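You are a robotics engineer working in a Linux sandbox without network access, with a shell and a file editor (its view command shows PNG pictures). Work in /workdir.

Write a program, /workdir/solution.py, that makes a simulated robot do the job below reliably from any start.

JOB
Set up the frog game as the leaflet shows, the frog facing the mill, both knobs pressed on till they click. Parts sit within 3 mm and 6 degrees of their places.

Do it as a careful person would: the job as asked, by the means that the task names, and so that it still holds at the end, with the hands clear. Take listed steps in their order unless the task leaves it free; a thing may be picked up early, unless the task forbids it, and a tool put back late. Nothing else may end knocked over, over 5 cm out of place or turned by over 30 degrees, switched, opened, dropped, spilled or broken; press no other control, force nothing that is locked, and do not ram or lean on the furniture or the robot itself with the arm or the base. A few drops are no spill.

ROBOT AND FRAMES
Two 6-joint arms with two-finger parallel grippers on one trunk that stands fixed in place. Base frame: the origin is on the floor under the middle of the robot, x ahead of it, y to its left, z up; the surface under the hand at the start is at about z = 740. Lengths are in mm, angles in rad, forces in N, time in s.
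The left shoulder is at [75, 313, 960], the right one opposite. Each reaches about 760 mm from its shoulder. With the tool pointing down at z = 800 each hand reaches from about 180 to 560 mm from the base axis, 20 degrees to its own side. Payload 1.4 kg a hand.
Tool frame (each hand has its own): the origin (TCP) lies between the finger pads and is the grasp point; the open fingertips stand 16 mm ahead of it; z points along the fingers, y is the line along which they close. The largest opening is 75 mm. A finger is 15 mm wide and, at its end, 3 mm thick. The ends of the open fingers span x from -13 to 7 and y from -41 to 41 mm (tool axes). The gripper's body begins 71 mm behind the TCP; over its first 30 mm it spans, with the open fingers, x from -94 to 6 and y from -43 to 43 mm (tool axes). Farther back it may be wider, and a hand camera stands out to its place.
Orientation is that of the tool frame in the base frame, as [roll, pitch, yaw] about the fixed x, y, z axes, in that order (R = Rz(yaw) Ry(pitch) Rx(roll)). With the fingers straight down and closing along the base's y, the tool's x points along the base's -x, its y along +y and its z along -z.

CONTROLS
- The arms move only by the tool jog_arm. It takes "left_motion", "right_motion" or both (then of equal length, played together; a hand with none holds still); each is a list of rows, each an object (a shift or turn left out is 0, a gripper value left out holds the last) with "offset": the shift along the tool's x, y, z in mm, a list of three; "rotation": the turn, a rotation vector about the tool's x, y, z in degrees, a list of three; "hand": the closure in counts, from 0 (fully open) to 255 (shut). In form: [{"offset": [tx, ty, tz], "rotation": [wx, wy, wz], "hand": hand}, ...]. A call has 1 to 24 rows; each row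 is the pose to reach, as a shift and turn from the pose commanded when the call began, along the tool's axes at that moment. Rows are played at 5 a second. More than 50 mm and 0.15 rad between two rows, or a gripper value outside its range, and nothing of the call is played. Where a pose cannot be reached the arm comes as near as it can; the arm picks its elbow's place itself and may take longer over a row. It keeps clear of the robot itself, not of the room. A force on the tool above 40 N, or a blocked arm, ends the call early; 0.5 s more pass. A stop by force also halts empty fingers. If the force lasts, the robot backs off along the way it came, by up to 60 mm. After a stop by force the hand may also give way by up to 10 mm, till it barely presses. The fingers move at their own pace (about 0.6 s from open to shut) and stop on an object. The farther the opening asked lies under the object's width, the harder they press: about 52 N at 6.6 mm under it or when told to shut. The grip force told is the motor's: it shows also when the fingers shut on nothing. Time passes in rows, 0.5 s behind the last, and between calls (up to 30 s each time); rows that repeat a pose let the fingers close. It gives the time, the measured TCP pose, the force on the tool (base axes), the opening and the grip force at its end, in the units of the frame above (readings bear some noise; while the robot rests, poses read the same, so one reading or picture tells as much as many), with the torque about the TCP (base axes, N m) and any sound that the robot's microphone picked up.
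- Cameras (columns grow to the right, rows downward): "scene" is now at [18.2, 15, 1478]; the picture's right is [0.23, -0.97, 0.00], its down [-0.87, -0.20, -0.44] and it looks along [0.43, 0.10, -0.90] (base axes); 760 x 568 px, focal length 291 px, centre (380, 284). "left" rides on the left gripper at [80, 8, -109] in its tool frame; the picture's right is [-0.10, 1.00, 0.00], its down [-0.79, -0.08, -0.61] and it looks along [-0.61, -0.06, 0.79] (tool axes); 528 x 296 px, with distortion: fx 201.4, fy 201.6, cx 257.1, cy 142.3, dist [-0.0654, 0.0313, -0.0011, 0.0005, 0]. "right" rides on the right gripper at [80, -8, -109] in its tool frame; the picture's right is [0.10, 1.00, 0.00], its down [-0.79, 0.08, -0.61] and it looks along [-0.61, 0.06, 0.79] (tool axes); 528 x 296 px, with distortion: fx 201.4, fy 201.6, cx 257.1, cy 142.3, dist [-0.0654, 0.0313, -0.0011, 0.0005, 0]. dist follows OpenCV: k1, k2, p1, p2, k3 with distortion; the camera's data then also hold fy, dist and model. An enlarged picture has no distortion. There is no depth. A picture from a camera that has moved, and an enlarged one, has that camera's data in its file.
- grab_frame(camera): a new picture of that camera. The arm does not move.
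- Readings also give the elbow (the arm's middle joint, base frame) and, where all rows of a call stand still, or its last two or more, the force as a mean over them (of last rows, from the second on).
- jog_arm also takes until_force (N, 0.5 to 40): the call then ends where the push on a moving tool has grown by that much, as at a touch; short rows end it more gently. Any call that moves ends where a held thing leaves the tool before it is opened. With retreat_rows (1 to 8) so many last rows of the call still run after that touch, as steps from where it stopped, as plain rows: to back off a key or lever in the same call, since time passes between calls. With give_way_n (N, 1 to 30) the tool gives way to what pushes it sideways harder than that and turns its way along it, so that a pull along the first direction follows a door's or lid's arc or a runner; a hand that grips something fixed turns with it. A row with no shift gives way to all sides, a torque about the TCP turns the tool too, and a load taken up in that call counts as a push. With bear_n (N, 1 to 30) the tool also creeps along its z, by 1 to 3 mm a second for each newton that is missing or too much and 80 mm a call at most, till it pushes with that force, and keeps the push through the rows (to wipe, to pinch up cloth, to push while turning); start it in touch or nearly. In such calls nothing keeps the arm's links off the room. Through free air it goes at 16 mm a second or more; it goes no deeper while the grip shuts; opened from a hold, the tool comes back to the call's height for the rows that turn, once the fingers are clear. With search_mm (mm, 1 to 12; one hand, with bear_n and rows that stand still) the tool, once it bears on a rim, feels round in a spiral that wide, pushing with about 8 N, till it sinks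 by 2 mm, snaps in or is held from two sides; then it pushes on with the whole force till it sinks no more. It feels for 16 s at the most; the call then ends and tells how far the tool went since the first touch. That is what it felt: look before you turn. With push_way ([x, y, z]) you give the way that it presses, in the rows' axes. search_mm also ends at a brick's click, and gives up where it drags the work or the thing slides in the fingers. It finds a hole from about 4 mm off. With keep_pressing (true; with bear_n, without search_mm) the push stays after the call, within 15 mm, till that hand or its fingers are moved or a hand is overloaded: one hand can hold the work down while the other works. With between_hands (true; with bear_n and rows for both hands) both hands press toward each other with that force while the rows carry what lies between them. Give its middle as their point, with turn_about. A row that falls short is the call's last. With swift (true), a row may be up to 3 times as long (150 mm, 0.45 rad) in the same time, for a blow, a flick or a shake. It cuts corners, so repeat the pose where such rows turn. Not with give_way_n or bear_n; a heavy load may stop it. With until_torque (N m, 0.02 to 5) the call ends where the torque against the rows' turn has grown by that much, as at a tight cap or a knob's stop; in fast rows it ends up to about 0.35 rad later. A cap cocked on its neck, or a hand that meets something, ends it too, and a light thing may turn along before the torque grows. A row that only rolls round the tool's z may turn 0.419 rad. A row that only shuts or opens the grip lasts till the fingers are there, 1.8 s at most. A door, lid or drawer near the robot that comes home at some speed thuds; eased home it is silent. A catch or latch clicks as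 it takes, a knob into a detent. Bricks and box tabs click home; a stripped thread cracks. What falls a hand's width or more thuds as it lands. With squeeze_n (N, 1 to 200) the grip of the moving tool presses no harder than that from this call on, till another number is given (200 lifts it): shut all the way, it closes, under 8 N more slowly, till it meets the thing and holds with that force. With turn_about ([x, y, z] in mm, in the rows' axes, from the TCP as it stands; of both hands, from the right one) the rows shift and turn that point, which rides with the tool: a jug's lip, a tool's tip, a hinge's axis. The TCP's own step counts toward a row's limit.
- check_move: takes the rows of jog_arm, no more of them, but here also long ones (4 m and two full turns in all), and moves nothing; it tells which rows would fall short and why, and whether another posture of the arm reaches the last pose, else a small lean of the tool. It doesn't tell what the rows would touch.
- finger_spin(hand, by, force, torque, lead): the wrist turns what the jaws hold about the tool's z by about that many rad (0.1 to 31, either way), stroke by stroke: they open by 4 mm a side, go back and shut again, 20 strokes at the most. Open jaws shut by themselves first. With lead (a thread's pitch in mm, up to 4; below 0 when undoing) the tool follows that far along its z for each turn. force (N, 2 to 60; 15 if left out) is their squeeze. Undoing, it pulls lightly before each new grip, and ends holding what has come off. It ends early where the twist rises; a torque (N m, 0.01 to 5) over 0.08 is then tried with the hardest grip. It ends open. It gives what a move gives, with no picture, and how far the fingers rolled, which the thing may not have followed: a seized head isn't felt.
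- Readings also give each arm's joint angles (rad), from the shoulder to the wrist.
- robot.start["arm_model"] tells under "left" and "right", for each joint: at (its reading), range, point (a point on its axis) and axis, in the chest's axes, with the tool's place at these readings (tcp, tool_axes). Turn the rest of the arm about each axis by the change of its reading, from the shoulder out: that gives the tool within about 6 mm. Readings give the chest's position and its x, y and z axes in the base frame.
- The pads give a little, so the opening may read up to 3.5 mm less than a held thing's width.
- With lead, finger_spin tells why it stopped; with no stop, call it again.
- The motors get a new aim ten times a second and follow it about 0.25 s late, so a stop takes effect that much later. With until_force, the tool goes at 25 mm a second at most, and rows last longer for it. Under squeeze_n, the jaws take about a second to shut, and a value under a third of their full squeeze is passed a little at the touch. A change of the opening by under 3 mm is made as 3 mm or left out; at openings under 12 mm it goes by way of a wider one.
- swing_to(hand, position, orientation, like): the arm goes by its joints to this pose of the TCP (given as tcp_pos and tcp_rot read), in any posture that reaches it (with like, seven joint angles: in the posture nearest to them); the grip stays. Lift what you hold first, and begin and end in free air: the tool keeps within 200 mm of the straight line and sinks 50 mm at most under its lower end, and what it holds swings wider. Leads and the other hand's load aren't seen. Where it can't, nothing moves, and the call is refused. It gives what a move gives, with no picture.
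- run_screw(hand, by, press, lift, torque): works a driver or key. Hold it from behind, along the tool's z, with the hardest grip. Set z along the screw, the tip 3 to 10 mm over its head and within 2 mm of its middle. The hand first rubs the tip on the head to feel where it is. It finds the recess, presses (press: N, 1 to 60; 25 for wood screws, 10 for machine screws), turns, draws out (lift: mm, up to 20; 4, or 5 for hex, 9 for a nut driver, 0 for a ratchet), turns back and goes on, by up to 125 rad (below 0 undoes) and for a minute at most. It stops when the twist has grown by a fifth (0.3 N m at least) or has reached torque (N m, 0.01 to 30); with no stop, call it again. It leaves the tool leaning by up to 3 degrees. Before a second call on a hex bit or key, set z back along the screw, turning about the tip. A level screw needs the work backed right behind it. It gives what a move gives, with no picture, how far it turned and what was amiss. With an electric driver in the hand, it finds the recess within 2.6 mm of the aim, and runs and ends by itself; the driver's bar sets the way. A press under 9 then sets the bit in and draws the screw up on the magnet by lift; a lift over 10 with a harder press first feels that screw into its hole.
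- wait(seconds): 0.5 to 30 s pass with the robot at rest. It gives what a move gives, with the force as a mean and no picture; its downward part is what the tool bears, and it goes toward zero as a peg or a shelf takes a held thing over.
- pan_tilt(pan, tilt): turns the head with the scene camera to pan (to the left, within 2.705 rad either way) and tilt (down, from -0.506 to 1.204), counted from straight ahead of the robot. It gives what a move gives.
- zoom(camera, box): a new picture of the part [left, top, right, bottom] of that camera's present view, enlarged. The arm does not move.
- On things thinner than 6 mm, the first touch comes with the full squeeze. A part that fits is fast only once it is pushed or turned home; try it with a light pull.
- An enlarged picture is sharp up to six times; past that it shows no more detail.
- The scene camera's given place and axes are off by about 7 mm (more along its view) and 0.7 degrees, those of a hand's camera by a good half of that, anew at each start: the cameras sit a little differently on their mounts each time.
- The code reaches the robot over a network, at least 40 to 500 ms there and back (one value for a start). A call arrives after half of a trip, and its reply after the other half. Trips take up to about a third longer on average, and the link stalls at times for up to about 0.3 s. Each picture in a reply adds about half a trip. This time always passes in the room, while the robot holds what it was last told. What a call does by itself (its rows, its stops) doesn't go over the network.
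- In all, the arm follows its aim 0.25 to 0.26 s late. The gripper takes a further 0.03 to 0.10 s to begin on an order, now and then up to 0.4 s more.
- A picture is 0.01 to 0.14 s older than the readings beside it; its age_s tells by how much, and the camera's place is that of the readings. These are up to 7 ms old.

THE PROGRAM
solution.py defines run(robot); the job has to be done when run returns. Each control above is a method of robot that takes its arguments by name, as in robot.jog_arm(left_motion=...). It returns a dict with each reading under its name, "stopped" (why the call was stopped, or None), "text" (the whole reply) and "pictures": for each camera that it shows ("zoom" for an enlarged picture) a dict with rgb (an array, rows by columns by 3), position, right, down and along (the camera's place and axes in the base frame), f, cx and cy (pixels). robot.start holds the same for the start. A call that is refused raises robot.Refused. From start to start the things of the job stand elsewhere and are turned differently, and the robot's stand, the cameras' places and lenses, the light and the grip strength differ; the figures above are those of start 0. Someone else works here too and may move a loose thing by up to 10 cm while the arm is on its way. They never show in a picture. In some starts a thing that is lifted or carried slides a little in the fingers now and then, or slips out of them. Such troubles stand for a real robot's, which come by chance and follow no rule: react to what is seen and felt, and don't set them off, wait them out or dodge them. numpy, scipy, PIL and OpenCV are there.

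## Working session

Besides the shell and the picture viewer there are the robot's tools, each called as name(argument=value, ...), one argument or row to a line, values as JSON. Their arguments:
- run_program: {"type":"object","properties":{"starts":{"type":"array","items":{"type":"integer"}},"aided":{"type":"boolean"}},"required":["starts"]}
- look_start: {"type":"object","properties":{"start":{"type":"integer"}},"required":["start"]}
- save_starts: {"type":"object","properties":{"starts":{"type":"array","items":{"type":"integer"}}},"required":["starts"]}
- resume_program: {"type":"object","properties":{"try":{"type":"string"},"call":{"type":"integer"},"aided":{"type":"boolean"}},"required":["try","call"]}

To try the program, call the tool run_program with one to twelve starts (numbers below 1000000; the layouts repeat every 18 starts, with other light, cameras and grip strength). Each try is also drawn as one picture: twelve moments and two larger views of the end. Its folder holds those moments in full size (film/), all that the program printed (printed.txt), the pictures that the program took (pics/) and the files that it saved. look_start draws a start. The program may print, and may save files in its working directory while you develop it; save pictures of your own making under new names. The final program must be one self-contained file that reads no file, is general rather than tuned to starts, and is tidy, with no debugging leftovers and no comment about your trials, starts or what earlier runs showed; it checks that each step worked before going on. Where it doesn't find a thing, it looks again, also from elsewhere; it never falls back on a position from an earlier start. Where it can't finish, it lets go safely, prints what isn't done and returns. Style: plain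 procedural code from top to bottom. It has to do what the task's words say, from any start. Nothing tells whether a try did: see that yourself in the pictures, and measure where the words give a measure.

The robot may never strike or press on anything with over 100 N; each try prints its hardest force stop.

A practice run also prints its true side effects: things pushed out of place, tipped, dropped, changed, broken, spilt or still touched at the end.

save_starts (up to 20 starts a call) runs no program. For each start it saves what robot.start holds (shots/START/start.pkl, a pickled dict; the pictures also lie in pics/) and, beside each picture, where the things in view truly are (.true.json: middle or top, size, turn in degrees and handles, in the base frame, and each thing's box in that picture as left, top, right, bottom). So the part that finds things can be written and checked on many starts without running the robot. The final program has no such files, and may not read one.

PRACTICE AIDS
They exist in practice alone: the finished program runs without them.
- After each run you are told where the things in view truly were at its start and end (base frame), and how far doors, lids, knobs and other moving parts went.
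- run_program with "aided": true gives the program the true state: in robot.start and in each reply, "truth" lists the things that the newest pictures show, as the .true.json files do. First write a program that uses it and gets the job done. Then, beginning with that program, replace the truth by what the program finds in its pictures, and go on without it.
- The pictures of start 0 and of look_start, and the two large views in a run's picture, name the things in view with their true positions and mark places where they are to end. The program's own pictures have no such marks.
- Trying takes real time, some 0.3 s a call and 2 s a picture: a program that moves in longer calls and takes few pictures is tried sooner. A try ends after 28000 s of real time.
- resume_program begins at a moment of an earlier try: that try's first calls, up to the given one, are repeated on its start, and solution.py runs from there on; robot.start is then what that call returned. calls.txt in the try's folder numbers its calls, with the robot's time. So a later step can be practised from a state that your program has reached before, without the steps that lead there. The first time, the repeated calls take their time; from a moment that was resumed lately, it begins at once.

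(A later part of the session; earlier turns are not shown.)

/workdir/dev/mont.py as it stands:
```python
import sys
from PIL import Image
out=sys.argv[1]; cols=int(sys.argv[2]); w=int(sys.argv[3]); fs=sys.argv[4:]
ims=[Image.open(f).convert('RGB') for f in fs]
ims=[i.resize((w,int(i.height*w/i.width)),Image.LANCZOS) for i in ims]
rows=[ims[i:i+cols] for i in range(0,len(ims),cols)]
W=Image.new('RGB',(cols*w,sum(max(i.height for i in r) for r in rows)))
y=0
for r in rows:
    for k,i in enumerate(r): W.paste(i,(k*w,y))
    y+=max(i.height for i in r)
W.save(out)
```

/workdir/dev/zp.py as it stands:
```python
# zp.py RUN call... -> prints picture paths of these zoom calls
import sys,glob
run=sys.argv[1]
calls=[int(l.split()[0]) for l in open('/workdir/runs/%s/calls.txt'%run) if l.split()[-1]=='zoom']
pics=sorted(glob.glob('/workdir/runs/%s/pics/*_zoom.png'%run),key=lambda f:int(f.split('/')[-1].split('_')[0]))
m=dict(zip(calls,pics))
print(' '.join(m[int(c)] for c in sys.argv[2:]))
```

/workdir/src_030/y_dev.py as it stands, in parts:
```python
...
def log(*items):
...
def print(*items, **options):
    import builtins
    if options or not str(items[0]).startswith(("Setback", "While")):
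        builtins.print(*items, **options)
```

```bash
cd /workdir; for r in runs/028_start* runs/030_start*; do awk '/STEP push/{f=1} f&&/slide/&&n<2{printf "%s | ", $0; n++} END{print ""}' $r/log.txt | sed 's/slide //g; s/3.00 //g' | cut -c1-170; done
```

```text
875 left [-6.5  0.3 -0.7] [ 2.  -0.1 -2.3 -0.3  1.9  0.9] | 875 right [-10.1  -1.2   2.2] [ 3.3 -0.9 -2.3  0.2  2.1 -0.5] | 
821 left [-7.3  1.3 -0.9] [ 1.7 -0.8 -2.3 -0.6  2.1  0.9] | 821 right [-7.1  0.4 -0.9] [ 2.9 -1.5 -3.2  0.3  2.5 -0.4] | 
772 left [-7.1  0.4  3.1] [ 2.8  0.9 -2.  -0.3  2.8  1.5] | 772 right [-8.2  0.7  5.1] [ 3.6 -2.4 -2.3  0.4  3.  -0.1] | 
939 left [-10.9   0.2   4.2] [ 2.9  2.6  1.7 -0.4  3.3  0.8] | 939 right [-11.8   1.1   4.8] [ 2.6 -0.8 -2.9  0.2  3.3 -0.3] | 
827 left [-6.3  0.5  0.7] [ 2.3 -0.6  0.5 -0.3  2.3  1. ] | 827 right [-7.3 -0.9  0.1] [ 3.6 -2.7 -3.9  0.2  2.4 -0.9] | 
830 left [-9.1  0.7 -0.3] [ 3.5 -0.6 -0.4 -0.5  2.5  0.4] | 830 right [-5.4  2.4  1.1] [ 3.6 -1.5 -1.1 -0.   2.2 -0.7] | 
884 left [-10.3  -0.7   6. ] [ 3.   1.2 -2.  -0.2  3.2  0.8] | 884 right [-11.    0.6   5.5] [ 3.7 -1.6 -2.7  0.2  3.3 -1. ] | 
805 left [-9.  -0.8  1.8] [ 2.   0.2 -1.8 -0.6  3.   0.4] | 805 right [-10.3   0.8   3.2] [ 3.3 -1.4 -2.   0.4  2.6 -1. ] | 
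803 left [-9.7 -1.3  7.9] [ 4.1  0.1 -2.3 -0.7  3.6  0.1] | 803 right [-10.9   0.    3.3] [ 4.2 -0.5 -2.6  0.2  3.  -1.6] | 
872 left [-9.2  1.3  3.4] [ 4.   2.4 -1.5  0.1  2.1  0.8] | 872 right [-6.4 -1.5 -0.9] [ 4.3 -2.1 -1.2 -0.   2.  -0.5] | 
792 left [-10.1  -0.2   7.6] [ 2.6 -0.9 -2.2 -1.   3.3  0.3] | 792 right [-9.1 -2.1  2.6] [ 3.7 -0.4 -1.3  0.4  3.  -0.9] | 
963 left [-7.8 -0.3  0.6] [ 3.7  1.2 -2.4 -0.2  2.7  0.8] | 963 right [-5.8 -0.6 -1.1] [ 3.5 -1.5 -1.7  0.   2.5 -0.5] | 
826 left [-9.9 -0.9  5.6] [ 3.8  1.6 -2.  -0.2  3.2  0.9] | 826 right [-10.3  -1.2   8.4] [ 3.8 -1.5 -1.6 -0.   3.  -0.5] | 
899 left [-11.8  -0.2   8.1] [ 3.6  1.3 -1.4 -0.6  3.6  1.4] | 899 right [-12.4  -0.3   9.5] [ 2.3 -0.4 -1.9  0.3  3.9 -1.1] | 
820 left [-7.8  0.1 -1.3] [ 4.   0.4 -0.8 -0.3  2.2  1. ] | 820 right [-8.4 -1.6 -0.5] [ 3.7 -0.9 -1.1  0.2  2.5 -0.1] | 
813 left [-8.3 -0.9 -0.4] [ 2.9  1.4 -1.6 -0.3  2.6  0.6] | 813 right [-9.5  0.4  6.2] [ 3.5 -0.1 -2.5  0.5  2.8 -0.4] | 
796 left [-6.  -0.1 -2.5] [ 2.6  0.9 -2.2 -0.3  2.4  0.8] | 796 right [-6.3  0.6 -3. ] [ 3.2 -0.7 -2.8 -0.1  2.6 -0.1] | 
954 left [-6.2  0.5 -1. ] [ 2.7  1.5 -2.4  0.1  2.2  1. ] | 954 right [-7.5  0.8  2.8] [ 2.2 -1.5 -2.3  0.3  2.4 -0.4] | 
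907 left [-6.2  0.2 -1.9] [ 3.8  1.6 -1.4 -0.1  2.3  1.2] | 907 right [-9.9 -0.6  7.2] [ 3.9 -1.6 -1.9  0.1  2.7 -0.5] | 
897 left [-7.7  0.3 -1.7] [ 3.5  1.2 -2.3 -0.5  2.1  1.1] | 897 right [-13.5   2.2   8.8] [ 2.9 -0.2 -2.8  0.6  3.  -0.2] | 
847 left [-6.2  1.  -0.5] [ 2.8  2.2 -0.7 -0.6  1.5  0.7] | 847 right [-6.1 -0.6  1.5] [ 3.1 -0.9 -2.1 -0.3  1.8 -0.6] | 
829 left [-6.6  0.4 -1.9] [ 2.7  1.2 -0.4 -0.1  2.4  0.3] | 829 right [-6.5  1.4 -0.6] [ 3.3 -0.6 -1.4  0.7  2.  -1.1] | 
816 left [-6.1  1.3  3.6] [ 1.2  0.2 -2.5 -0.1  1.9  1.1] | 816 right [-5.4  1.  -3.1] [ 2.9 -1.2 -1.3  0.4  2.1 -0.1] | 
784 left [-6.   0.6  2.3] [ 3.8  1.3 -1.8 -0.1  2.3  1.2] | 784 right [-8.1 -0.1  5.2] [ 3.5  0.8 -1.6  0.5  2.9 -0.7] | 
```

```bash
cd /workdir; awk '$1>=535 && $1<=584' runs/030_start65/log.txt | grep -v "settled\|follow\|sight" | cut -c1-170; echo; awk '$1>=535 && $1<=577' runs/030_start66/log.txt | grep -v "settled\|follow\|sight\|fit " | cut -c1-170;  echo; awk '$1>=680 && $1<=714' runs/030_start67/log.txt | grep -v "settled\|follow\|sight\|fit " | cut -c1-170
```

```text
535 grasp 5.40 6
538 fit measure_hold back panel 0.90 0 ((l 0.80 90) (s 0.96 150)) [ 0.   0.7  0.6  0.2 -0.  -0.4] 
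538 hold [-0.3  0.7 -0.5  0.  -0.   0.4]
539 watch right 38 2.53 [-179.6  -76.1  128.5] [ 3.4  7.3 -6. ]
544 fit measure_hold back panel 0.88 0 ((r 0.83 150) (l 0.96 89)) [0.2 0.1 0.4 0.8 0.  0.1] 
544 hold [-0.1  0.2 -0.4 -0.   0.8 -0.1]
551 fit measure_hold back panel 0.86 0 ((r 0.80 150) (l 0.95 91)) [-0.1  0.1 -0.5  0.  -0.   0.1] 
551 hold [ 0.3 -0.1  0.3 -0.   0.  -0. ]
551 above [ 0. -0.  0.] [-0.4 -0.1  0.1]
552 below [-2.   2.2 -2.7]
554 fit measure_hold back panel 0.87 0 ((r 0.82 150) (l 0.95 91)) [ 0.1 -0.  -0.4 -0.1 -0.1  0. ] 
554 hold [ 0.2  0.1  0.3 -0.1 -0.1  0. ]
554 below [-2.7  2.3 -2.9]
558 fit measure_hold back panel 0.86 0 ((r 0.80 150) (l 0.95 91)) [-0.1  0.5  0.   0.1  0.1  0. ] 
558 hold [ 0.4 -0.1 -0.3  0.   0.1 -0.1]
565 fit measure_hold back panel 0.84 0 ((r 0.77 150) (l 0.96 90)) [ 0.1 -0.1  0.9 -0.1  0.1  0. ] 
565 hold [-0.5  0.1 -0.7  0.  -0.1 -0.1]
565 above [-0. -0.  0.] [-0.8  0.7  0.9]
566 below [-2.5  1.6 -2.5]
568 fit measure_hold back panel 0.85 0 ((r 0.80 150) (l 0.93 91)) [ 0.   0.  -0.6  0.  -0.1 -0. ] 
568 hold [ 0.3  0.   0.5 -0.1  0.   0.1]
568 below [-2.9  2.  -2.9]
569 sink [-1.6  4.  53. ] [1.2 0.4 0.4] [ 2.4 -0.9 -0.2]
570 sink [-0.8  3.8 39.5] [1.  0.  0.4] [ 1.5 -1.4  0. ]
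571 sink [-0.4  3.2 27.8] [ 0.8 -0.1  0.4] [ 1.5 -0.5  0. ]
572 sink [-0.1  3.  17.5] [ 0.7 -0.2  0.4] [1.3 0.4 3.2]
573 sink [-2.1  0.2 11.6] [-0.   0.1  0.1] [-3.9  5.1  7.5]
574 sink [-2.8 -0.7  8.7] [-0.4  0.2  0. ] [ 0.7  4.8 13.9]
575 sink [-2.6 -0.8  7.9] [-0.4  0.2  0. ] [-2.2  6.5 12.6]
576 sink [-2.1  0.   6.7] [-0.4  0.3  0.2] [-0.9  3.1 13. ]
577 sink [-2.3 -0.7  6.6] [-0.6  0.5  0.1] [-1.6  3.9 14.4]
578 sink [-1.7  0.4  5.7] [-0.5  0.1  0.2] [-0.8  3.  11.6]
581 fit measure_hold back panel 0.86 0 ((l 0.96 103) (r 0.79 150)) [-2.   0.1  1.4  0.3  1.5 -0. ] 
581 hold [-0.7 -2.  -1.2  1.2  0.3 -0.8]
581 rests [-4.1  0.2  9.1] [-0.2  1.9  0.1]
581 SETBACK the back panel does not go all the way down 

535 watch right 39 2.55 [-179.6  -76.1  128.5] [ 3.4  7.3 -6. ]
540 hold [-0.5  0.3  1.2 -0.1  0.4 -0.2]
545 hold [ 0.3 -0.   0.8 -0.1  0.1 -0.1]
545 above [ 0. -0.  0.] [ 1.   0.2 -1.7]
546 below [-0.5  1.5 -0.4]
548 hold [-0.6  0.2 -0.5 -0.1 -0.2 -0.1]
548 below [0.4 1.  1.9]
552 hold [ 0.9 -0.2 -0.1  0.   0.1 -0.1]
556 hold [ 0.5 -0.1  0.1  0.   0.1 -0. ]
556 above [-0. -0.  0.] [ 0.2  0.1 -0.2]
557 below [-0.8 -1.1 -0.2]
559 hold [-0.1  0.1  0.2 -0.1 -0.1  0. ]
559 below [-1.3 -1.  -1.1]
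560 sink [-2.   4.  58.8] [1.1 0.1 0.1] [ 3.2 -2.8 -0.5]
561 sink [-1.8  2.4 49.2] [ 0.7  0.1 -0. ] [ 1.7 -0.5  0.5]
562 sink [-1.3  2.6 39.7] [ 0.7 -0.1 -0. ] [ 1.  -1.2 -0.1]
563 sink [-1.1  2.2 30.6] [ 0.6 -0.1 -0. ] [-0.7 -0.5 -0.3]
564 sink [-0.6  1.6 21.9] [ 0.4 -0.1  0. ] [0.3 0.4 0.9]
565 sink [-1.   1.2 15.4] [ 0.3 -0.1 -0. ] [0.1 1.7 3.7]
566 sink [-2.2 -0.6 11.8] [-0.3  0.1 -0.1] [0.4 2.6 8.9]
567 sink [-2.5 -1.  10.1] [-0.4  0.1 -0.2] [ 0.3  5.1 11.4]
568 sink [-2.6 -1.3  8.8] [-0.5  0.1 -0.2] [ 0.7  5.1 11.8]
569 sink [-2.6 -1.3  8.5] [-0.5  0.1 -0.2] [-0.6  4.9 10.4]
570 sink [-2.4 -0.4  7.1] [-0.4  0.5 -0.2] [ 0.5  4.3 11.7]
571 sink [-2.  -0.7  7.1] [-0.5  0.4 -0. ] [-3.   5.5  7.9]
572 sink [-2.1  0.1  6.5] [-0.4  0.3 -0. ] [ 0.1  3.4 10.3]
575 hold [-2.4  0.2 -0.5  0.1 -1.1  0.2]
575 rests [-1.3 -2.  10.1] [-1.5  0.4 -0.3]
575 SETBACK the back panel does not go all the way down 

684 hold [-0.   1.  -0.1 -0.6 -0.2  0.4]
684 above [ 0.  0. -0.] [-0.1  0.4  0.2]
685 below [-2.5  2.2  0.5]
687 hold [-0.4  0.3 -0.2 -0.3 -0.1  0.1]
687 below [-2.2  2.8  1.2]
691 hold [-0.6 -1.7  0.5  1.2  0.3 -0.6]
699 hold [-0.2 -0.6 -0.1  0.6  0.1 -0.1]
699 above [ 0. -0.  0.] [-0.7  0.1  0.8]
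700 below [-1.2 -0.7  1.1]
702 hold [-0.4 -0.3 -0.1  0.4  0.  -0. ]
702 below [-1.1 -0.8  1.3]
703 sink [-1.  -0.1 28.6] [-0.1  0.   0.1] [-2.4  1.2 -0.5]
704 sink [-1.3 -1.1 20.5] [-0.3  0.3  0.2] [-0.7 -1.1  3.3]
705 sink [-1.3 -1.1 14.8] [-0.3  0.3  0.2] [-2.1 -0.3  7.6]
706 sink [-1.4 -1.2 11.2] [-0.3  0.4  0.2] [-2.4  0.1 14. ]
707 sink [-1.1 -0.9  8.9] [-0.3  0.2  0.2] [-2.1 -0.7 20.3]
708 sink [-0.8 -1.1  7.7] [-0.3  0.2  0.2] [-2.   0.5 18.3]
709 sink [-0.7 -1.1  7.5] [-0.3  0.2  0.2] [-2.3 -0.4 18.9]
710 sink [-0.9 -1.   7. ] [-0.1  0.   0.2] [-1.3  0.5 20.4]
713 hold [ 1.1 -0.3 -0.9  0.3  2.1  0. ]
713 rests [-1.2 -2.   9.1] [-0.5  1.9  0.1]
713 SETBACK the side panel does not go all the way down 
```

```bash
cd /workdir; ls runs/030_start65/fit_5[78]* runs/030_start66/fit_57* runs/030_start67/fit_71[0-4]*; python dev/mont.py dev/m.png 3 640 runs/030_start65/fit_580* runs/030_start65/fit_581* runs/030_start66/fit_574* runs/030_start66/fit_575* runs/030_start67/fit_712* runs/030_start67/fit_713*
```

```text
runs/030_start65/fit_580_left_backpanel.jpg
runs/030_start65/fit_581_right_backpanel.jpg
runs/030_start65/fit_585_left_backpanel.jpg
runs/030_start65/fit_586_scene_backpanel.jpg
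runs/030_start66/fit_574_left_backpanel.jpg
runs/030_start66/fit_575_right_backpanel.jpg
runs/030_start66/fit_579_left_backpanel.jpg
runs/030_start67/fit_712_left_sidepanel.jpg
runs/030_start67/fit_713_right_sidepanel.jpg
```

View /workdir/dev/m.png

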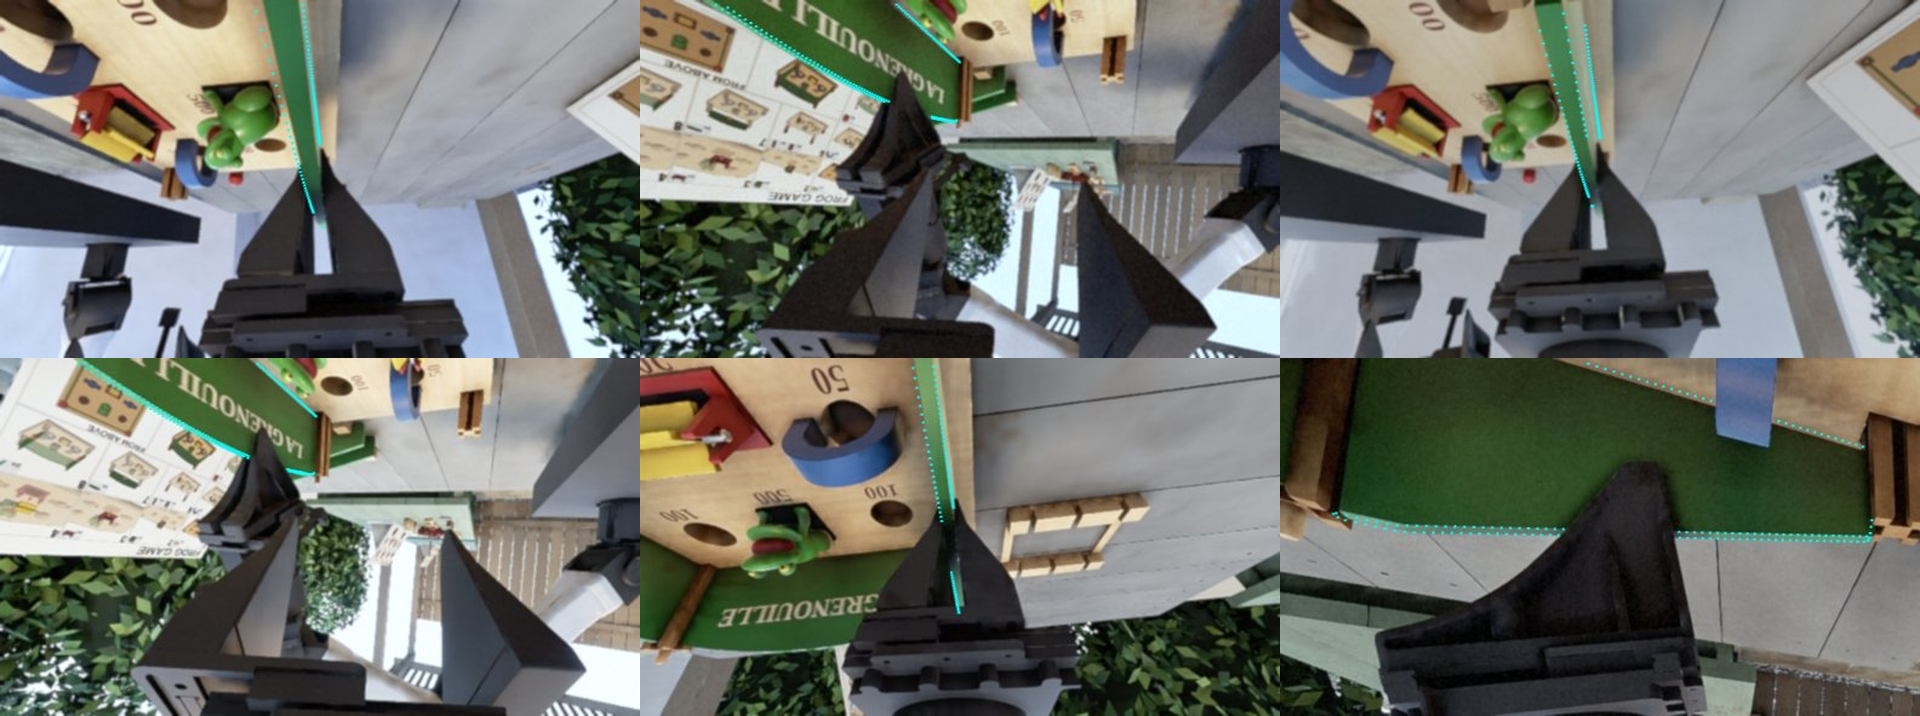

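```bash
cd /workdir; python dev/zp.py 030_start67 713; python dev/zp.py 030_start66 575 574; python dev/zp.py 030_start65 581;  python dev/mont.py dev/m.png 2 950 $(python dev/zp.py 030_start67 713) $(python dev/zp.py 030_start66 575) $(python dev/zp.py 030_start65 581) $(python dev/zp.py 030_start67 712); grep -h "rests" runs/028_start*/log.txt runs/030_start*/log.txt | wc -l; cat dev/tries.py
```

```text
/workdir/runs/030_start67/pics/766_zoom.png
/workdir/runs/030_start66/pics/630_zoom.png /workdir/runs/030_start66/pics/629_zoom.png
/workdir/runs/030_start65/pics/635_zoom.png
307
import sys,glob,re,collections
res=collections.defaultdict(list)
for f in sorted(glob.glob('/workdir/runs/%s_*/log.txt'%sys.argv[1])):
    name=None;n=0;c=0
    for l in open(f):
        w=l.split()
        if len(w)<2: continue
        if w[1] in('STEP','END'):
            if name and n: res[name].append((n,f.split('/')[-2][9:],c))
            m=re.match(r'\d+ STEP (.*) at ',l); name=m and m.group(1); n=0; c=w[0]
        if w[1] in('dip','above'): n+=1
for k,v in res.items():
    base=2 if 'panel' in k else 1
    print(k,len(v),[(n,s,c) for n,s,c in v if n>base])
```

View /workdir/dev/m.png

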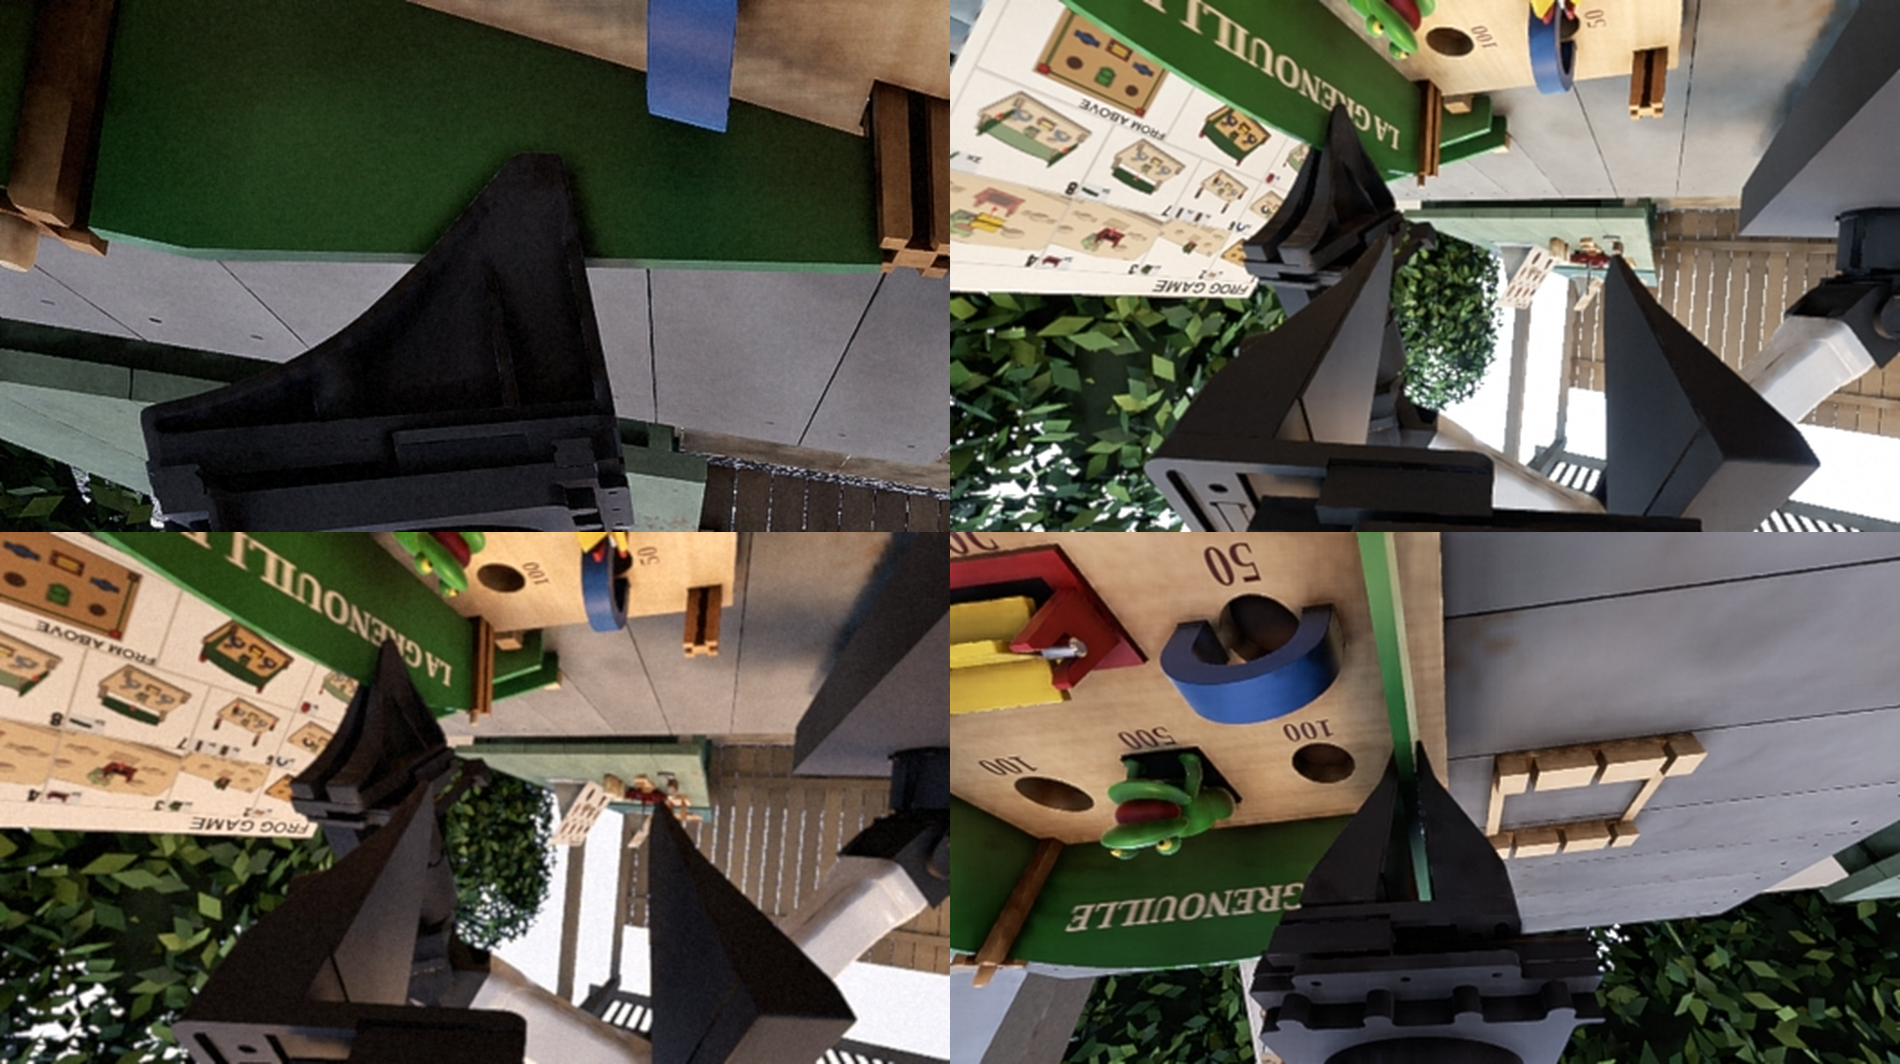

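```bash
cd /workdir; cat > dev/s1.py <<'E'
import sys,glob,re,numpy as np
rows=[]
for f in sorted(sum((glob.glob('/workdir/runs/%s_*/log.txt'%r) for r in sys.argv[1:]),[])):
    name=None;tr=[]
    for l in open(f):
        w=l.split()
        if len(w)<2: continue
        if w[1]=='STEP':
            m=re.match(r'\d+ STEP (.*) at \[(.*)\]',l); name=m and (m.group(1)+' '+m.group(2).split()[-1]); tr=[]
        if w[1]=='PLAN': plan=l
        if name and 'panel' in name:
            v=[float(x) for x in re.findall(r'-?\d+\.\d*',l)]
            if w[1]=='sink': tr.append(v)
            if w[1]=='rests':
                t=np.array(tr)
                hi=t[t[:,2]>6]
                p=[float(x) for x in re.findall(r'-?\d+\.\d*',plan)]
                rows.append((name,f.split('/')[-2][1:3]+'_'+f.split('/')[-2][9:],w[0],len(t),hi[:,8].max() if len(hi) else 0,v,t[min(2,len(t)-1),:6],p[1:5]))
                tr=[]
for name in sorted({r[0] for r in rows}):
    rs=[r for r in rows if r[0]==name]
    print(name,len(rs),'rests z',np.sort([r[5][2] for r in rs]).round(1))
    print('  maxF above 6mm',np.sort([r[4] for r in rs]).round(0))
    for r in rs:
        if r[4]>5 or r[5][2]>3: print('  ',r[1],r[2],r[3],r[4],r[5],r[6],r[7])
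E
python dev/s1.py 028 030 | cut -c1-220
```

```text
back panel 0. 26 rests z [-1.4 -0.6 -0.5 -0.4 -0.4 -0.3 -0.3 -0.1  0.  -0.   0.   0.1  0.2  0.6
  0.6  0.8  0.8  1.   1.1  1.6  1.7  1.9  1.9  3.7  9.1 10.1]
  maxF above 6mm [ 0.  0.  0.  0.  0.  0.  0.  0.  0.  1.  1.  1.  1.  1.  1.  1.  1.  1.
  1.  1.  1.  2.  5. 12. 12. 14.]
   28_37 558 6 5.2 [0.2, 1.1, 0.8, 0.8, -0.4, 0.2] [-0.   2.2 25.8  0.6 -0.1  0.3] [-0.0, 34.2, 73.5, 0.0]
   28_45 611 10 12.1 [-0.3, -0.9, 3.7, -1.8, 0.4, 0.3] [-0.6  3.2 30.6  0.8 -0.   0.6] [-0.0, 33.8, 74.3, 0.0]
   30_65 581 10 14.4 [-4.1, 0.2, 9.1, -0.2, 1.9, 0.1] [-0.4  3.2 27.8  0.8 -0.1  0.4] [-0.0, 33.8, 74.3, 0.0]
   30_66 575 13 11.8 [-1.3, -2.0, 10.1, -1.5, 0.4, -0.3] [-1.3  2.6 39.7  0.7 -0.1 -0. ] [-0.0, 33.8, 74.3, 0.0]
side panel -142. 24 rests z [-1.7 -1.3 -1.2 -0.3 -0.2 -0.2 -0.   0.1  0.1  0.1  0.2  0.3  0.3  0.3
  0.3  0.3  0.3  0.4  0.5  0.8  0.9  1.2  1.4  1.4]
  maxF above 6mm [-0.  0.  0.  0.  1.  1.  1.  1.  1.  1.  1.  1.  1.  1.  1.  1.  1.  1.
  1.  1.  1.  1.  2.  2.]
side panel 142. 25 rests z [-0.5 -0.3 -0.3  0.   0.1  0.1  0.2  0.2  0.2  0.3  0.3  0.4  0.4  0.5
  0.6  0.6  0.6  0.6  0.8  0.8  1.   1.   1.1  1.3  9.1]
  maxF above 6mm [ 0.  0.  0.  0.  1.  1.  1.  1.  1.  1.  1.  1.  1.  1.  1.  1.  1.  1.
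  1.  1.  1.  2.  2.  3. 20.]
   30_67 713 8 20.4 [-1.2, -2.0, 9.1, -0.5, 1.9, 0.1] [-1.3 -1.1 14.8 -0.3  0.3  0.2] [6.0, -2.9, 0.0, 49.4]
```

```bash
cd /workdir; sed -n '95,477p' src/f_see.py
```

```text
        return np.ones(3)
    grey = np.median(colours, axis=0)
    return grey.mean() / grey


def set_errors(hand, errors):
    ARMS[hand].update({"errors": errors, "from foot": inverse(motion(errors[10:16], shoulder(hand)))})


def sight_board(hand):
    """Learns the arm's errors from its camera's view of the board; returns whether the board was made out."""
    arm, view = ARMS[hand], dict(ARMS[hand]["mount"], pose=hand_camera(hand), camera=hand)
    points = np.vstack([seen_edges(view, landmarks(), index, in_the_way(view), 30)[0] for index in range(len(landmarks()))])
    if len(points) < 10 or unit((view["pose"] - WORLD["board"])[:3, 3])[2] < 0.2:
        return False
    view = hand_view(hand, points if len(arm["sightings"]) > 3 else None, 40)
    joints, errors = arm["joints"], arm["errors"]
    torques = gravity_torques(hand, joints)
    expected = camera_at(hand, joints, errors, torques)
    rates = np.column_stack([twist_between(expected, camera_at(hand, joints, errors + step, torques)) * 100
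                             for step in np.diag(ERROR_SIZE / 100)])
    unexplained = spread_of(0.5, 0.12) ** 2
    doubt = rates @ (arm["doubt"] / np.outer(ERROR_SIZE, ERROR_SIZE)) @ rates.T + unexplained
    spread = np.linalg.cholesky(doubt) * (1.3 if len(arm["sightings"]) < 2 else 2.5)
    twist, scatter, share, _ = fit(view, landmarks(), in_the_way(view), spread, expected[:3, 3])
    shift = motion(twist, expected[:3, 3])
    keep_picture("sight", view, [(s, shift @ f) for s, f in landmarks()], in_the_way(view))
    log("sight", hand, share, twist_between(expected, inverse(shift) @ expected) * [1, 1, 1, 57, 57, 57], np.sqrt(np.diag(scatter)[:3]))
    if share < 0.5:
        return False
    arm["sightings"].append((joints, torques, inverse(shift) @ expected, scatter, rates))
    # The newest sighting counts most, so that the errors are right where the arm now is.
    weights = [np.linalg.inv(seen[3] + unexplained * (0.1 if seen is arm["sightings"][-1] else 1)) for seen in arm["sightings"]]
    knowledge = np.eye(len(errors)) + sum(seen[4].T @ weight @ seen[4] for seen, weight in zip(arm["sightings"], weights))
    for _ in range(3):
        pull = sum(seen[4].T @ weight @ twist_between(camera_at(hand, seen[0], errors, seen[1]), seen[2])
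                   for seen, weight in zip(arm["sightings"], weights))
        errors = errors + ERROR_SIZE * np.linalg.solve(knowledge, pull - (errors - ERROR_MEAN) / ERROR_SIZE)
    arm["doubt"] = np.linalg.inv(knowledge) * np.outer(ERROR_SIZE, ERROR_SIZE)
    set_errors(hand, errors)
    return True


def evidence(view, colour):
    """Per pixel, how much it speaks for a yet unknown thing of this colour."""
    value = likeness(view, colour) - 0.4
    bodies = in_the_way(view, {})
    value = np.where(silhouette(view, bodies) > 0, np.maximum(value, -0.04), value)
    alike = silhouette(view, [body for body in bodies if body[0]["colour"] == colour or (colour == "brown" and body[0] is RACK)])
    if colour == "brown":
        top = {"pieces": [BOARD["corners"][BOARD["corners"][:, 2] == 0]]}
        alike |= silhouette(view, [(BOARD, WORLD["board"])]) - silhouette(view, [(top, WORLD["board"])]) == 1
        alike |= silhouette(view, [(BOARD["holes"], WORLD["board"])])
    if "leaflet" in WORLD:
        alike |= silhouette(view, [({"pieces": [WORLD["leaflet"]["corners"] * (1, 1, 0)]}, pose(TABLE * Z))])
    return np.where(cv2.dilate(alike, np.ones((3, 3), np.uint8)) > 0, -0.04, value).astype(np.float32)


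def level_under(point):
    if "board" in WORLD and (np.abs(apply(inverse(WORLD["board"]), point)[:2]) < BOARD_HALF).all():
        return WORLD["board"][2, 3]
    return TABLE


def guesses(view, values, shapes, poses, most=7):
    """Where the shapes, in one of these poses on a level, best cover the evidence for their colours: (score, pose), the best first."""
    pixels = np.dstack(np.meshgrid(*map(np.arange, view["size"])))
    spots, ground = on_level(view, pixels, AREA[:, 2].mean()), on_level(view, pixels, TABLE)
    near = ((spots > AREA.min(axis=0) - 20) & (spots < AREA.max(axis=0) + 20)).all(axis=2) & (np.abs(ground[..., 1]) < 700)
    values = np.where(near[..., None], np.dstack(values), np.minimum(np.dstack(values), 0))
    _, _, blobs, middles = cv2.connectedComponentsWithStats(cv2.dilate((values[..., 0] > 0.1).astype(np.uint8), np.ones((3, 3), np.uint8)))
    # Of two like things in line, the nearer is wholly seen, so evidence just before a guess counts against it.
    values, middle, found = np.dstack([values, -np.maximum(values[..., 0], 0)]), shapes[0]["middle"], []
    for index in [k for k in np.argsort(-blobs[:, 4]) if k and blobs[k, 4] > 40][:most]:
        for stance in poses:
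            height = apply(stance, middle)[2]
            spot = on_level(view, middles[index], level_under(on_level(view, middles[index], TABLE + height)) + height)
            frame = shifted(stance, spot - apply(stance, middle))
            step = np.round(project(view, spot + 10 * unit((view["pose"][:3, 3] - spot) * (1, 1, 0)))[0] - middles[index]).astype(int)
            layers, corner = painted(view, shapes, frame, np.abs(step).max() + 1)
            layers = np.dstack([layers, np.roll(layers[..., 0], step[::-1], (0, 1)) * (1 - layers.sum(axis=2))])
            size = np.array(layers.shape[1::-1])
            window = np.maximum(blobs[index, 2:4], size) + size // 2 + 4
            start = blobs[index, :2] + (blobs[index, 2:4] - window) // 2
            columns, rows = (np.clip(np.arange(a, a + n), 0, last - 1) for a, n, last in zip(start, window, view["size"]))
            _, score, _, best = cv2.minMaxLoc(cv2.matchTemplate(values[rows][:, columns], layers, cv2.TM_CCORR))
            frame = shifted(frame, on_level(view, middles[index] + start + best - corner, spot[2]) - spot)
            if (np.abs(apply(frame, middle)) < AREA.max(axis=0) - (20, 10, -100)).all():
                found.append((score, frame))
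    return sorted(found, key=lambda guess: -guess[0])


def guesses_for(view, parts, manner, most=7, dismissed=False):
    """Guesses at where in the view one of these parts may be in this manner: (score, pose, part), the best first."""
    found = []
    for part in parts:
        shapes = [shape for shape in part["kind"]["shapes"] if np.median(shape["half"]) > 5]
        values = [np.where(dismissed, np.float32(-0.04), evidence(view, shape["colour"])) for shape in shapes]
        found += [guess + (part,) for guess in guesses(view, values, shapes, stances(part["name"], manner), most) if guess[0] > 8]
    return sorted(found, key=lambda guess: -guess[0])


def cover(view, part, frame):
    """The share of the part's visible skin that shows its colour, and the share that is visible."""
    shape, eye = part["kind"]["shapes"][0], view["pose"][:3, 3]
    points, normals = apply(frame, shape["skin"][:, :3]), shape["skin"][:, 3:] @ frame[:3, :3].T
    points = points[(np.sum(normals * unit(eye - points), axis=1) > 0.35) & ~hidden(points, eye, bodies_of(part, frame))]
    seen = points[in_picture(view, points) & ~hidden(points, eye, in_the_way(view, part), shrink=-1.5)]
    if len(seen) < 5:
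        return 0.0, 0.0
    like = cv2.dilate(likeness(view, shape["colour"]), np.ones((3, 3), np.uint8))
    return float(np.mean(sample(like, project(view, seen)[0]) > 0.3)), len(seen) / len(points)


def fit_in_turn(part, frame, views, spread, pivot):
    """Lets each view in turn add what it shows of the part's pose; a view says little about distance and tilt."""
    doubt, shares, counts = spread @ spread.T, [], []
    vague = 0.005 + 0.5 / part["kind"]["hull"]["radius"]
    for view in views:
        ray, aside = pivot - view["pose"][:3, 3], 0.5 * (len(views) > 1)
        error = spread_of((aside, aside, vague * np.linalg.norm(ray)), (50 * vague, 50 * vague, 0.4 * aside), rotation_onto(Z, ray))
        both = doubt + error @ error.T
        twist, scatter, share, count = fit(view, bodies_of(part, frame), in_the_way(view, part), np.linalg.cholesky(both), pivot)
        coloured, visible = cover(view, part, motion(twist, pivot) @ frame)
        shares.append(share * (min(1.0, coloured / 0.6) if visible else 0.7))
        counts.append(min(count, 150) + 1e-6)
        gain = doubt @ np.linalg.inv(both) * (shares[-1] > 0.3)
        twist, doubt = gain @ twist, doubt - gain @ (both - scatter) @ gain.T
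        frame, pivot = motion(twist, pivot) @ frame, pivot + twist[:3]
    DEV["shares"] = {view["camera"][0]: (round(s, 2), int(c)) for view, s, c in zip(views, shares, counts)}
    return frame, np.average(shares, weights=counts)


def fit_part(part, frame, views, spreads, pivot=None):
    """The part's pose in the views and how well it fits there, from 0 to 1; it may be off this frame by ever wider spreads."""
    given = pivot
    pivot = apply(frame, part["kind"]["hull"]["middle"]) if pivot is None else pivot
    best = (frame, -1.0)
    for wider, spread in enumerate(spreads):
        for order in (1, -1)[:len(views)]:
            if best[1] < 0.85 - 0.08 * wider:
                seen, share = fit_in_turn(part, frame, views[::order], spread, pivot)
                if share - 0.04 * wider > best[1]: kept = (wider, DEV["shares"])
                best = max(best, (seen, share - 0.04 * wider), key=lambda result: result[1])
    record(part, frame, views, spreads, given, best, kept)
    return best


def missing_parts():
    return [part for part in PARTS if part["pose"] is None]


def loose_parts(name):
    return [part for part in known_parts() if part["name"] == name and part["place"] is None]


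def open_places():
    return [(name, place) for name, kind in KINDS.items() for place in kind["places"] if not any(part["place"] is place for part in PARTS)]


def find_parts(view):
    """Looks in a wide view for the parts whose places are unknown, upright ones first, and checks each find in an enlarged view."""
    for manner, manners in (("upright", MANNERS[:1]), ("lying", MANNERS)):
        for colour in ("green", "red", "blue", "yellow", "brown"):
            dismissed = np.zeros(view["size"][::-1], bool)
            for _ in range(10):
                lost = list({part["name"]: part for part in missing_parts() if part["kind"]["colour"] == colour}.values())
                found = guesses_for(view, lost, manner, 7, dismissed)
                if not found:
                    break
                _, frame, part = found[0]
                corners = apply(frame, part["kind"]["hull"]["corners"])
                close = scene_view(corners, 30) if view["camera"] == "scene" else hand_view(view["camera"], corners, 30)
                if note_best(recognise([close], lost, fits_of([close], found, manner), manners), [close]):
                    dismissed[:] = False
                else:
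                    dismissed |= silhouette(view, bodies_of(part, frame)) > 0
            if "rack" not in WORLD and colour == "green":
                place_rack()


def propped(part, frame, eye):
    """A pose shifted along the line of sight to where the part, coming from the eye, would end if it sank no deeper into anything."""
    points, ray = apply(frame, part["kind"]["points"]), unit(apply(frame, part["kind"]["hull"]["middle"]) - eye)
    bodies = [body for other in known_parts(part) for body in bodies_of(other)] + furniture()
    lowest = (TABLE - points[:, 2].min()) / min(ray[2], -0.1)
    shifts = (shift for shift in np.arange(lowest, lowest - 130, -3) if clearance(points + shift * ray, bodies, 0, 0) > -2.5)
    return shifted(frame, next(shifts, 0) * ray)


def fits_of(views, found, manner):
    """Fits the best few unlike guesses near the first view's middle to the views; each result is (merit, share, pose, part)."""
    eye, sight = views[0]["pose"][:3, 3], unit(on_level(views[0], views[0]["size"] / 2, TABLE) - views[0]["pose"][:3, 3])
    rise, tilt, most, liking = {"upright": (0.5, 0.4, 3, 0.1), "lying": (0.7, 3, 6, 0.06), "leaning": (3, 9, 10, 0)}[manner]
    tried, fits = [], []
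    for score, frame, part in found:
        kind = part["kind"]
        near = np.linalg.norm(np.cross(apply(frame, kind["hull"]["middle"]) - eye, sight)) < 35 + kind["hull"]["radius"] / 2
        new = all(other is not part or np.linalg.norm(turn_vector(inverse(before) @ frame @ twin)) > 0.35
                  for other, before in tried for twin in kind["twins"])
        if near and new and score > 0.45 * found[0][0] and sum(other is part for other, _ in tried) < most:
            tried.append((part, frame))
            spreads = [spread_of((shift, shift, rise), (tilt, tilt, 9)) for shift in (3.5, 9)]
            if manner == "leaning":
                frame, spreads = propped(part, frame, eye), [spread_of((4, 4, 10), tilt, pose(rotation=rotation_onto(Z, sight)))]
            frame, share = fit_part(part, frame, views, spreads)
            share += 0.14 * (part["name"] == "wheel")  # its thin plates show few of their edges
            # A short post also fits a tall one whose foot is hidden, but not the other way round.
            fits.append((share + liking + 0.06 * (part["name"] == "tall post"), share, frame, part))
    return fits


def recognise(views, parts, fits, manners=MANNERS):
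    """Adds fits of these parts to what is in the middle of the first view, in ever less likely manners, till one fits well."""
    for manner in manners:
        if all(share < 0.82 for _, share, _, _ in fits):
            fits = fits + fits_of(views, guesses_for(shrunk(views[0], 170), parts, manner, 2), manner)
    return fits


def note_best(fits, views):
    """Notes the pose that fits and explains the first view best, if it is good enough; returns whether it is."""
    if not fits:
        return False
    colour = fits[0][3]["kind"]["colour"]
    values = np.maximum([evidence(views[0], colour), likeness(views[0], colour) - 0.4], 0)
    new, whole = np.array([np.sum(values * silhouette(views[0], bodies_of(part, frame)), axis=(1, 2)) for _, _, frame, part in fits]).T
    merits = [fit[0] for fit in fits] + 0.4 * new / (new.max() + 1)
    _, share, frame, part = fits[merits.argmax()]
    log("newness", (new / (whole + 1))[merits.argmax()])
    share *= (new > 0.25 * whole)[merits.argmax()]
    log("confirm", views[0]["camera"], len(views), part["name"], share, frame[:3, 3], "up", frame[2, :3] * 10, "rivals", [(fits[k][3]["name"][:5], fits[k][2][2, :3] * 10, fits[k][1], merits[k] - merits.max()) for k in np.argsort(-merits)[1:3]], truth_of(part, frame))
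    if share > 0.55:
        if part["name"] == "back panel" and apply(inverse(frame), views[0]["pose"][:3, 3])[0] > 0:
            frame = frame @ HALF_TURN
        part.update(pose=frame, unsure=len(views) < 2 and (frame[2, 2] < 0.999 or share < 0.74 or views[0]["camera"] != "scene"))
    return share > 0.55


def place_rack():
    panels = [part["pose"] for part in known_parts() if "panel" in part["name"]]
    if len(panels) == 3:
        middle = np.mean([frame[:3, 3] for frame in panels], axis=0)
        WORLD["rack"] = pose((middle[0], middle[1], TABLE), rot_z(heading(panels[-1])))


def find_board(view):
    """Fits the board, free in all directions, to enlarged views; returns its pose as the scene camera has it, or None."""
    turned = [pose(BOARD_HEIGHT * Z, rot_z(angle)) for angle in np.radians(np.arange(-30, 31, 6))]
    for _, frame in guesses(view, [likeness(view, "pale") - 0.4], [BOARD], turned)[:25:4]:
        close = scene_view(apply(frame, BOARD["corners"]), 30)
        for spread in (spread_of((8, 8, 7), (0.7, 0.7, 3)), spread_of((2, 2, 6), 0.6)):
            twist, _, share, _ = fit(close, [(BOARD, frame)], in_the_way(close), spread, frame[:3, 3])
            frame = motion(twist, frame[:3, 3]) @ frame
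        log("board", frame[:3, 3], np.degrees(turn_vector(frame)), share)
        if share > 0.6:
            return frame
    return None


def find_leaflet():
    """Notes the room that the leaflet may take up: all above the large white patch behind the board."""
    view = WORLD["overview"]
    spots = box(WORLD["board"][0, 3] + np.arange(155, 355, 4), np.arange(-520, 520, 4), [TABLE]).reshape(50, -1, 3)
    level = sample(view["rgb"], project(view, spots)[0]).min(axis=2)
    white = (level > 1.17 * np.median(level)).astype(np.uint8)
    _, labels, blobs, _ = cv2.connectedComponentsWithStats(cv2.morphologyEx(white, cv2.MORPH_CLOSE, np.ones((3, 3), np.uint8)))
    if len(blobs) > 1 and blobs[1:, 4].max() > 500:
        outline = spots[labels == 1 + blobs[1:, 4].argmax()][:, :2]
        WORLD["leaflet"] = solid([prism(outline[ConvexHull(outline).vertices], 2, (TABLE, TABLE + 330))], 60)
        log("leaflet", WORLD["leaflet"]["corners"].min(0), WORLD["leaflet"]["corners"].max(0))


def move_board(frame):
    for part in PARTS:
        if part["place"] is not None:
            part["pose"] = frame @ inverse(WORLD["board"]) @ part["pose"]
    WORLD["board"] = frame


def follow_board(spread=1.5):
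    """Notes where the board now lies. Where its own edges do not tell, a watching hand makes way and the large parts on it help."""
    frame, bodies = WORLD["board"], [(BOARD, WORLD["board"])]
    for shift in np.multiply(spread, (1, 3.5, 12, 42)):
        view = scene_view(apply(frame, BOARD["corners"]), 20 + 2 * shift)
        others = [body for body in in_the_way(view, {}) if all(body[0] is not shape for shape, _ in bodies)]
        twist, _, share, _ = fit(view, bodies, others, spread_of((shift, shift, 0.02), (0.005, 0.005, shift / 3)), frame[:3, 3])
        log("follow board", frame[:3, 3] + twist[:3], np.degrees(heading(frame) + twist[5]), share)
        if share > 0.6:
            move_board(pose(frame[:3, 3] + twist[:3] * (1, 1, 0), rot_z(heading(frame) + twist[5])))
            return
        bodies[1:] = [bodies_of(part)[0] for part in PARTS if part["place"] is not None and part["name"] in ("mill", "back panel")]
        for hand in SIDES:
            if ARMS[hand]["watching"]:
                park(hand)
    raise Setback("the board was lost from sight")


def look_over():
    """Brings all poses up to date; a part that is not where it was is looked for anew."""
    follow_board()
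    view = scene_view(None)
    for part in known_parts():
        coloured, visible = cover(view, part, part["pose"])
        if visible > 0.3 and coloured < (0.7 if part["place"] is None else 0.2) and not look_closer(part):
            log("lost", part["name"], coloured, visible)
            part.update(pose=None, place=None)
    for part in missing_parts():
        for name, place in open_places():
            if name == part["name"] and part["pose"] is None and cover(view, part, WORLD["board"] @ place)[0] > 0.5:
                part.update(pose=WORLD["board"] @ place, unsure=True)
                look_closer(part)
                part.update(pose=None if part["unsure"] else part["pose"], unsure=part["place"] is None)
    find_parts(view)


def sits_at(part, frame, place):
    misses = [twist_between(WORLD["board"] @ place @ twin, frame) for twin in part["kind"]["twins"]]
    return any(np.linalg.norm(miss[:3] * (1, 1, 0.7)) < 3 and (np.linalg.norm(miss[3:]) < 0.09 or part["name"] == "wheel") for miss in misses)


def mistaken(part, views, share):
    """Whether a loose post fits the views clearly better as one of the other length; if so, it is noted as that."""
    was, name = {key: part[key] for key in ("name", "kind")}, {"tall post": "short post", "short post": "tall post"}.get(part["name"])
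    rivals = [other for other in PARTS if other["name"] == name and other["place"] is None]
    if not rivals or share > 0.87:
        return False
    part.update(name=name, kind=KINDS[name])
    lengthwise = 1 if part["pose"][2, 2] > 0.7 else 25
    frame, other_share = fit_part(part, part["pose"], views, [spread_of((3, 3, lengthwise), (1, 1, 4), part["pose"])])
    if other_share < max(share + 0.06, 0.6):
        part.update(was)
        return False
    log("MISTAKEN", was["name"], share, other_share)
    part.update(pose=frame, place=None, chosen=False, unsure=True, tried=[])
    for rival in rivals:
        rival["pose"] = None
    rivals[0].update(was, chosen=False, tried=[])
    return True


def right_end_up(frame, views):
    """A lying short post's pose, turned so that its top is the end where the grooves' mouths are wider."""
    face = max(KINDS["short post"]["twins"], key=lambda twin: (frame @ twin)[2, 0])
    points = apply(frame @ face, box([12], (4.2, -4.2, 8, -8), (0.7, 5, SHORT - 5, SHORT - 0.7)))
    wider = 0.0
    for view in views:
        shade = np.log(sample(view["rgb"], project(view, points)[0]).sum(axis=1) + 0.05).reshape(2, 2, 4).mean(axis=1)
        wider += (shade[1] - shade[0]) @ (-1, 1, -1, 1)
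        log("mouths", view["camera"], (shade[1] - shade[0]) * 100)
    return frame if wider > 0 else frame @ pose(SHORT * Z, rot_x(np.pi))


def shows_bore(view, knob):
    """Whether a knob that is taken to stand upright shows the dark mouth of its bore on top."""
    rings = (lathe([(radius, KNOB_HEIGHT) for radius in (1.5, 3, 4.5)]), lathe([(8, KNOB_HEIGHT - 1.5)]))
    inner, outer = (apply(knob["pose"], ring) for ring in rings)
    if knob["pose"][2, 2] < 0.95 or hidden(inner, view["pose"][:3, 3], in_the_way(view, knob), shrink=-2).any():
        return False
    inner, outer = (sample(view["rgb"], project(view, ring)[0])[:, 0] for ring in (inner, outer))
    log("bore", np.percentile(inner, 15) / np.median(outer))
    return np.percentile(inner, 15) < 0.6 * np.median(outer)


def look_closer(part):
    """Measures a resting part's pose in enlarged views, and notes whether it sits in a place; returns whether it is still there."""
    views = watchers_views(corners_of(part)) + [scene_view(corners_of(part), 25)]
    sizes = ((2.5, 0.4, 0.4), (8, 0.4, 0.4)) if len(views) == 1 else ((2, 1.5, 1.5), (5, 6, 7))
    spin = 20 if part["name"] == "wheel" and part["place"] is not None else 0
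    frame, share = fit_part(part, part["pose"], views, [spread_of((shift, shift, rise), (tilt, tilt + spin, max(3, tilt)))
                                                        for shift, rise, tilt in sizes])
    if mistaken(part, views, share):
        raise Setback("a post was taken for one of the other length")
    if share < 0.45:
        return part["clicked"] or cover(views[-1], part, part["pose"])[1] < 0.4
    if part["name"] == "short post" and abs(frame[2, 2]) < 0.5 and len(views) > 1:
        frame = right_end_up(frame, views)
    free = [place for place in part["kind"]["places"] if not any(other["place"] is place for other in PARTS if other is not part)]
    place = next((place for place in free if sits_at(part, frame, place)), None)
    if part["name"] == "knob":
        place = part["place"]
    part.update(pose=frame if place is None else WORLD["board"] @ place, place=place, unsure=False)
    return True
```

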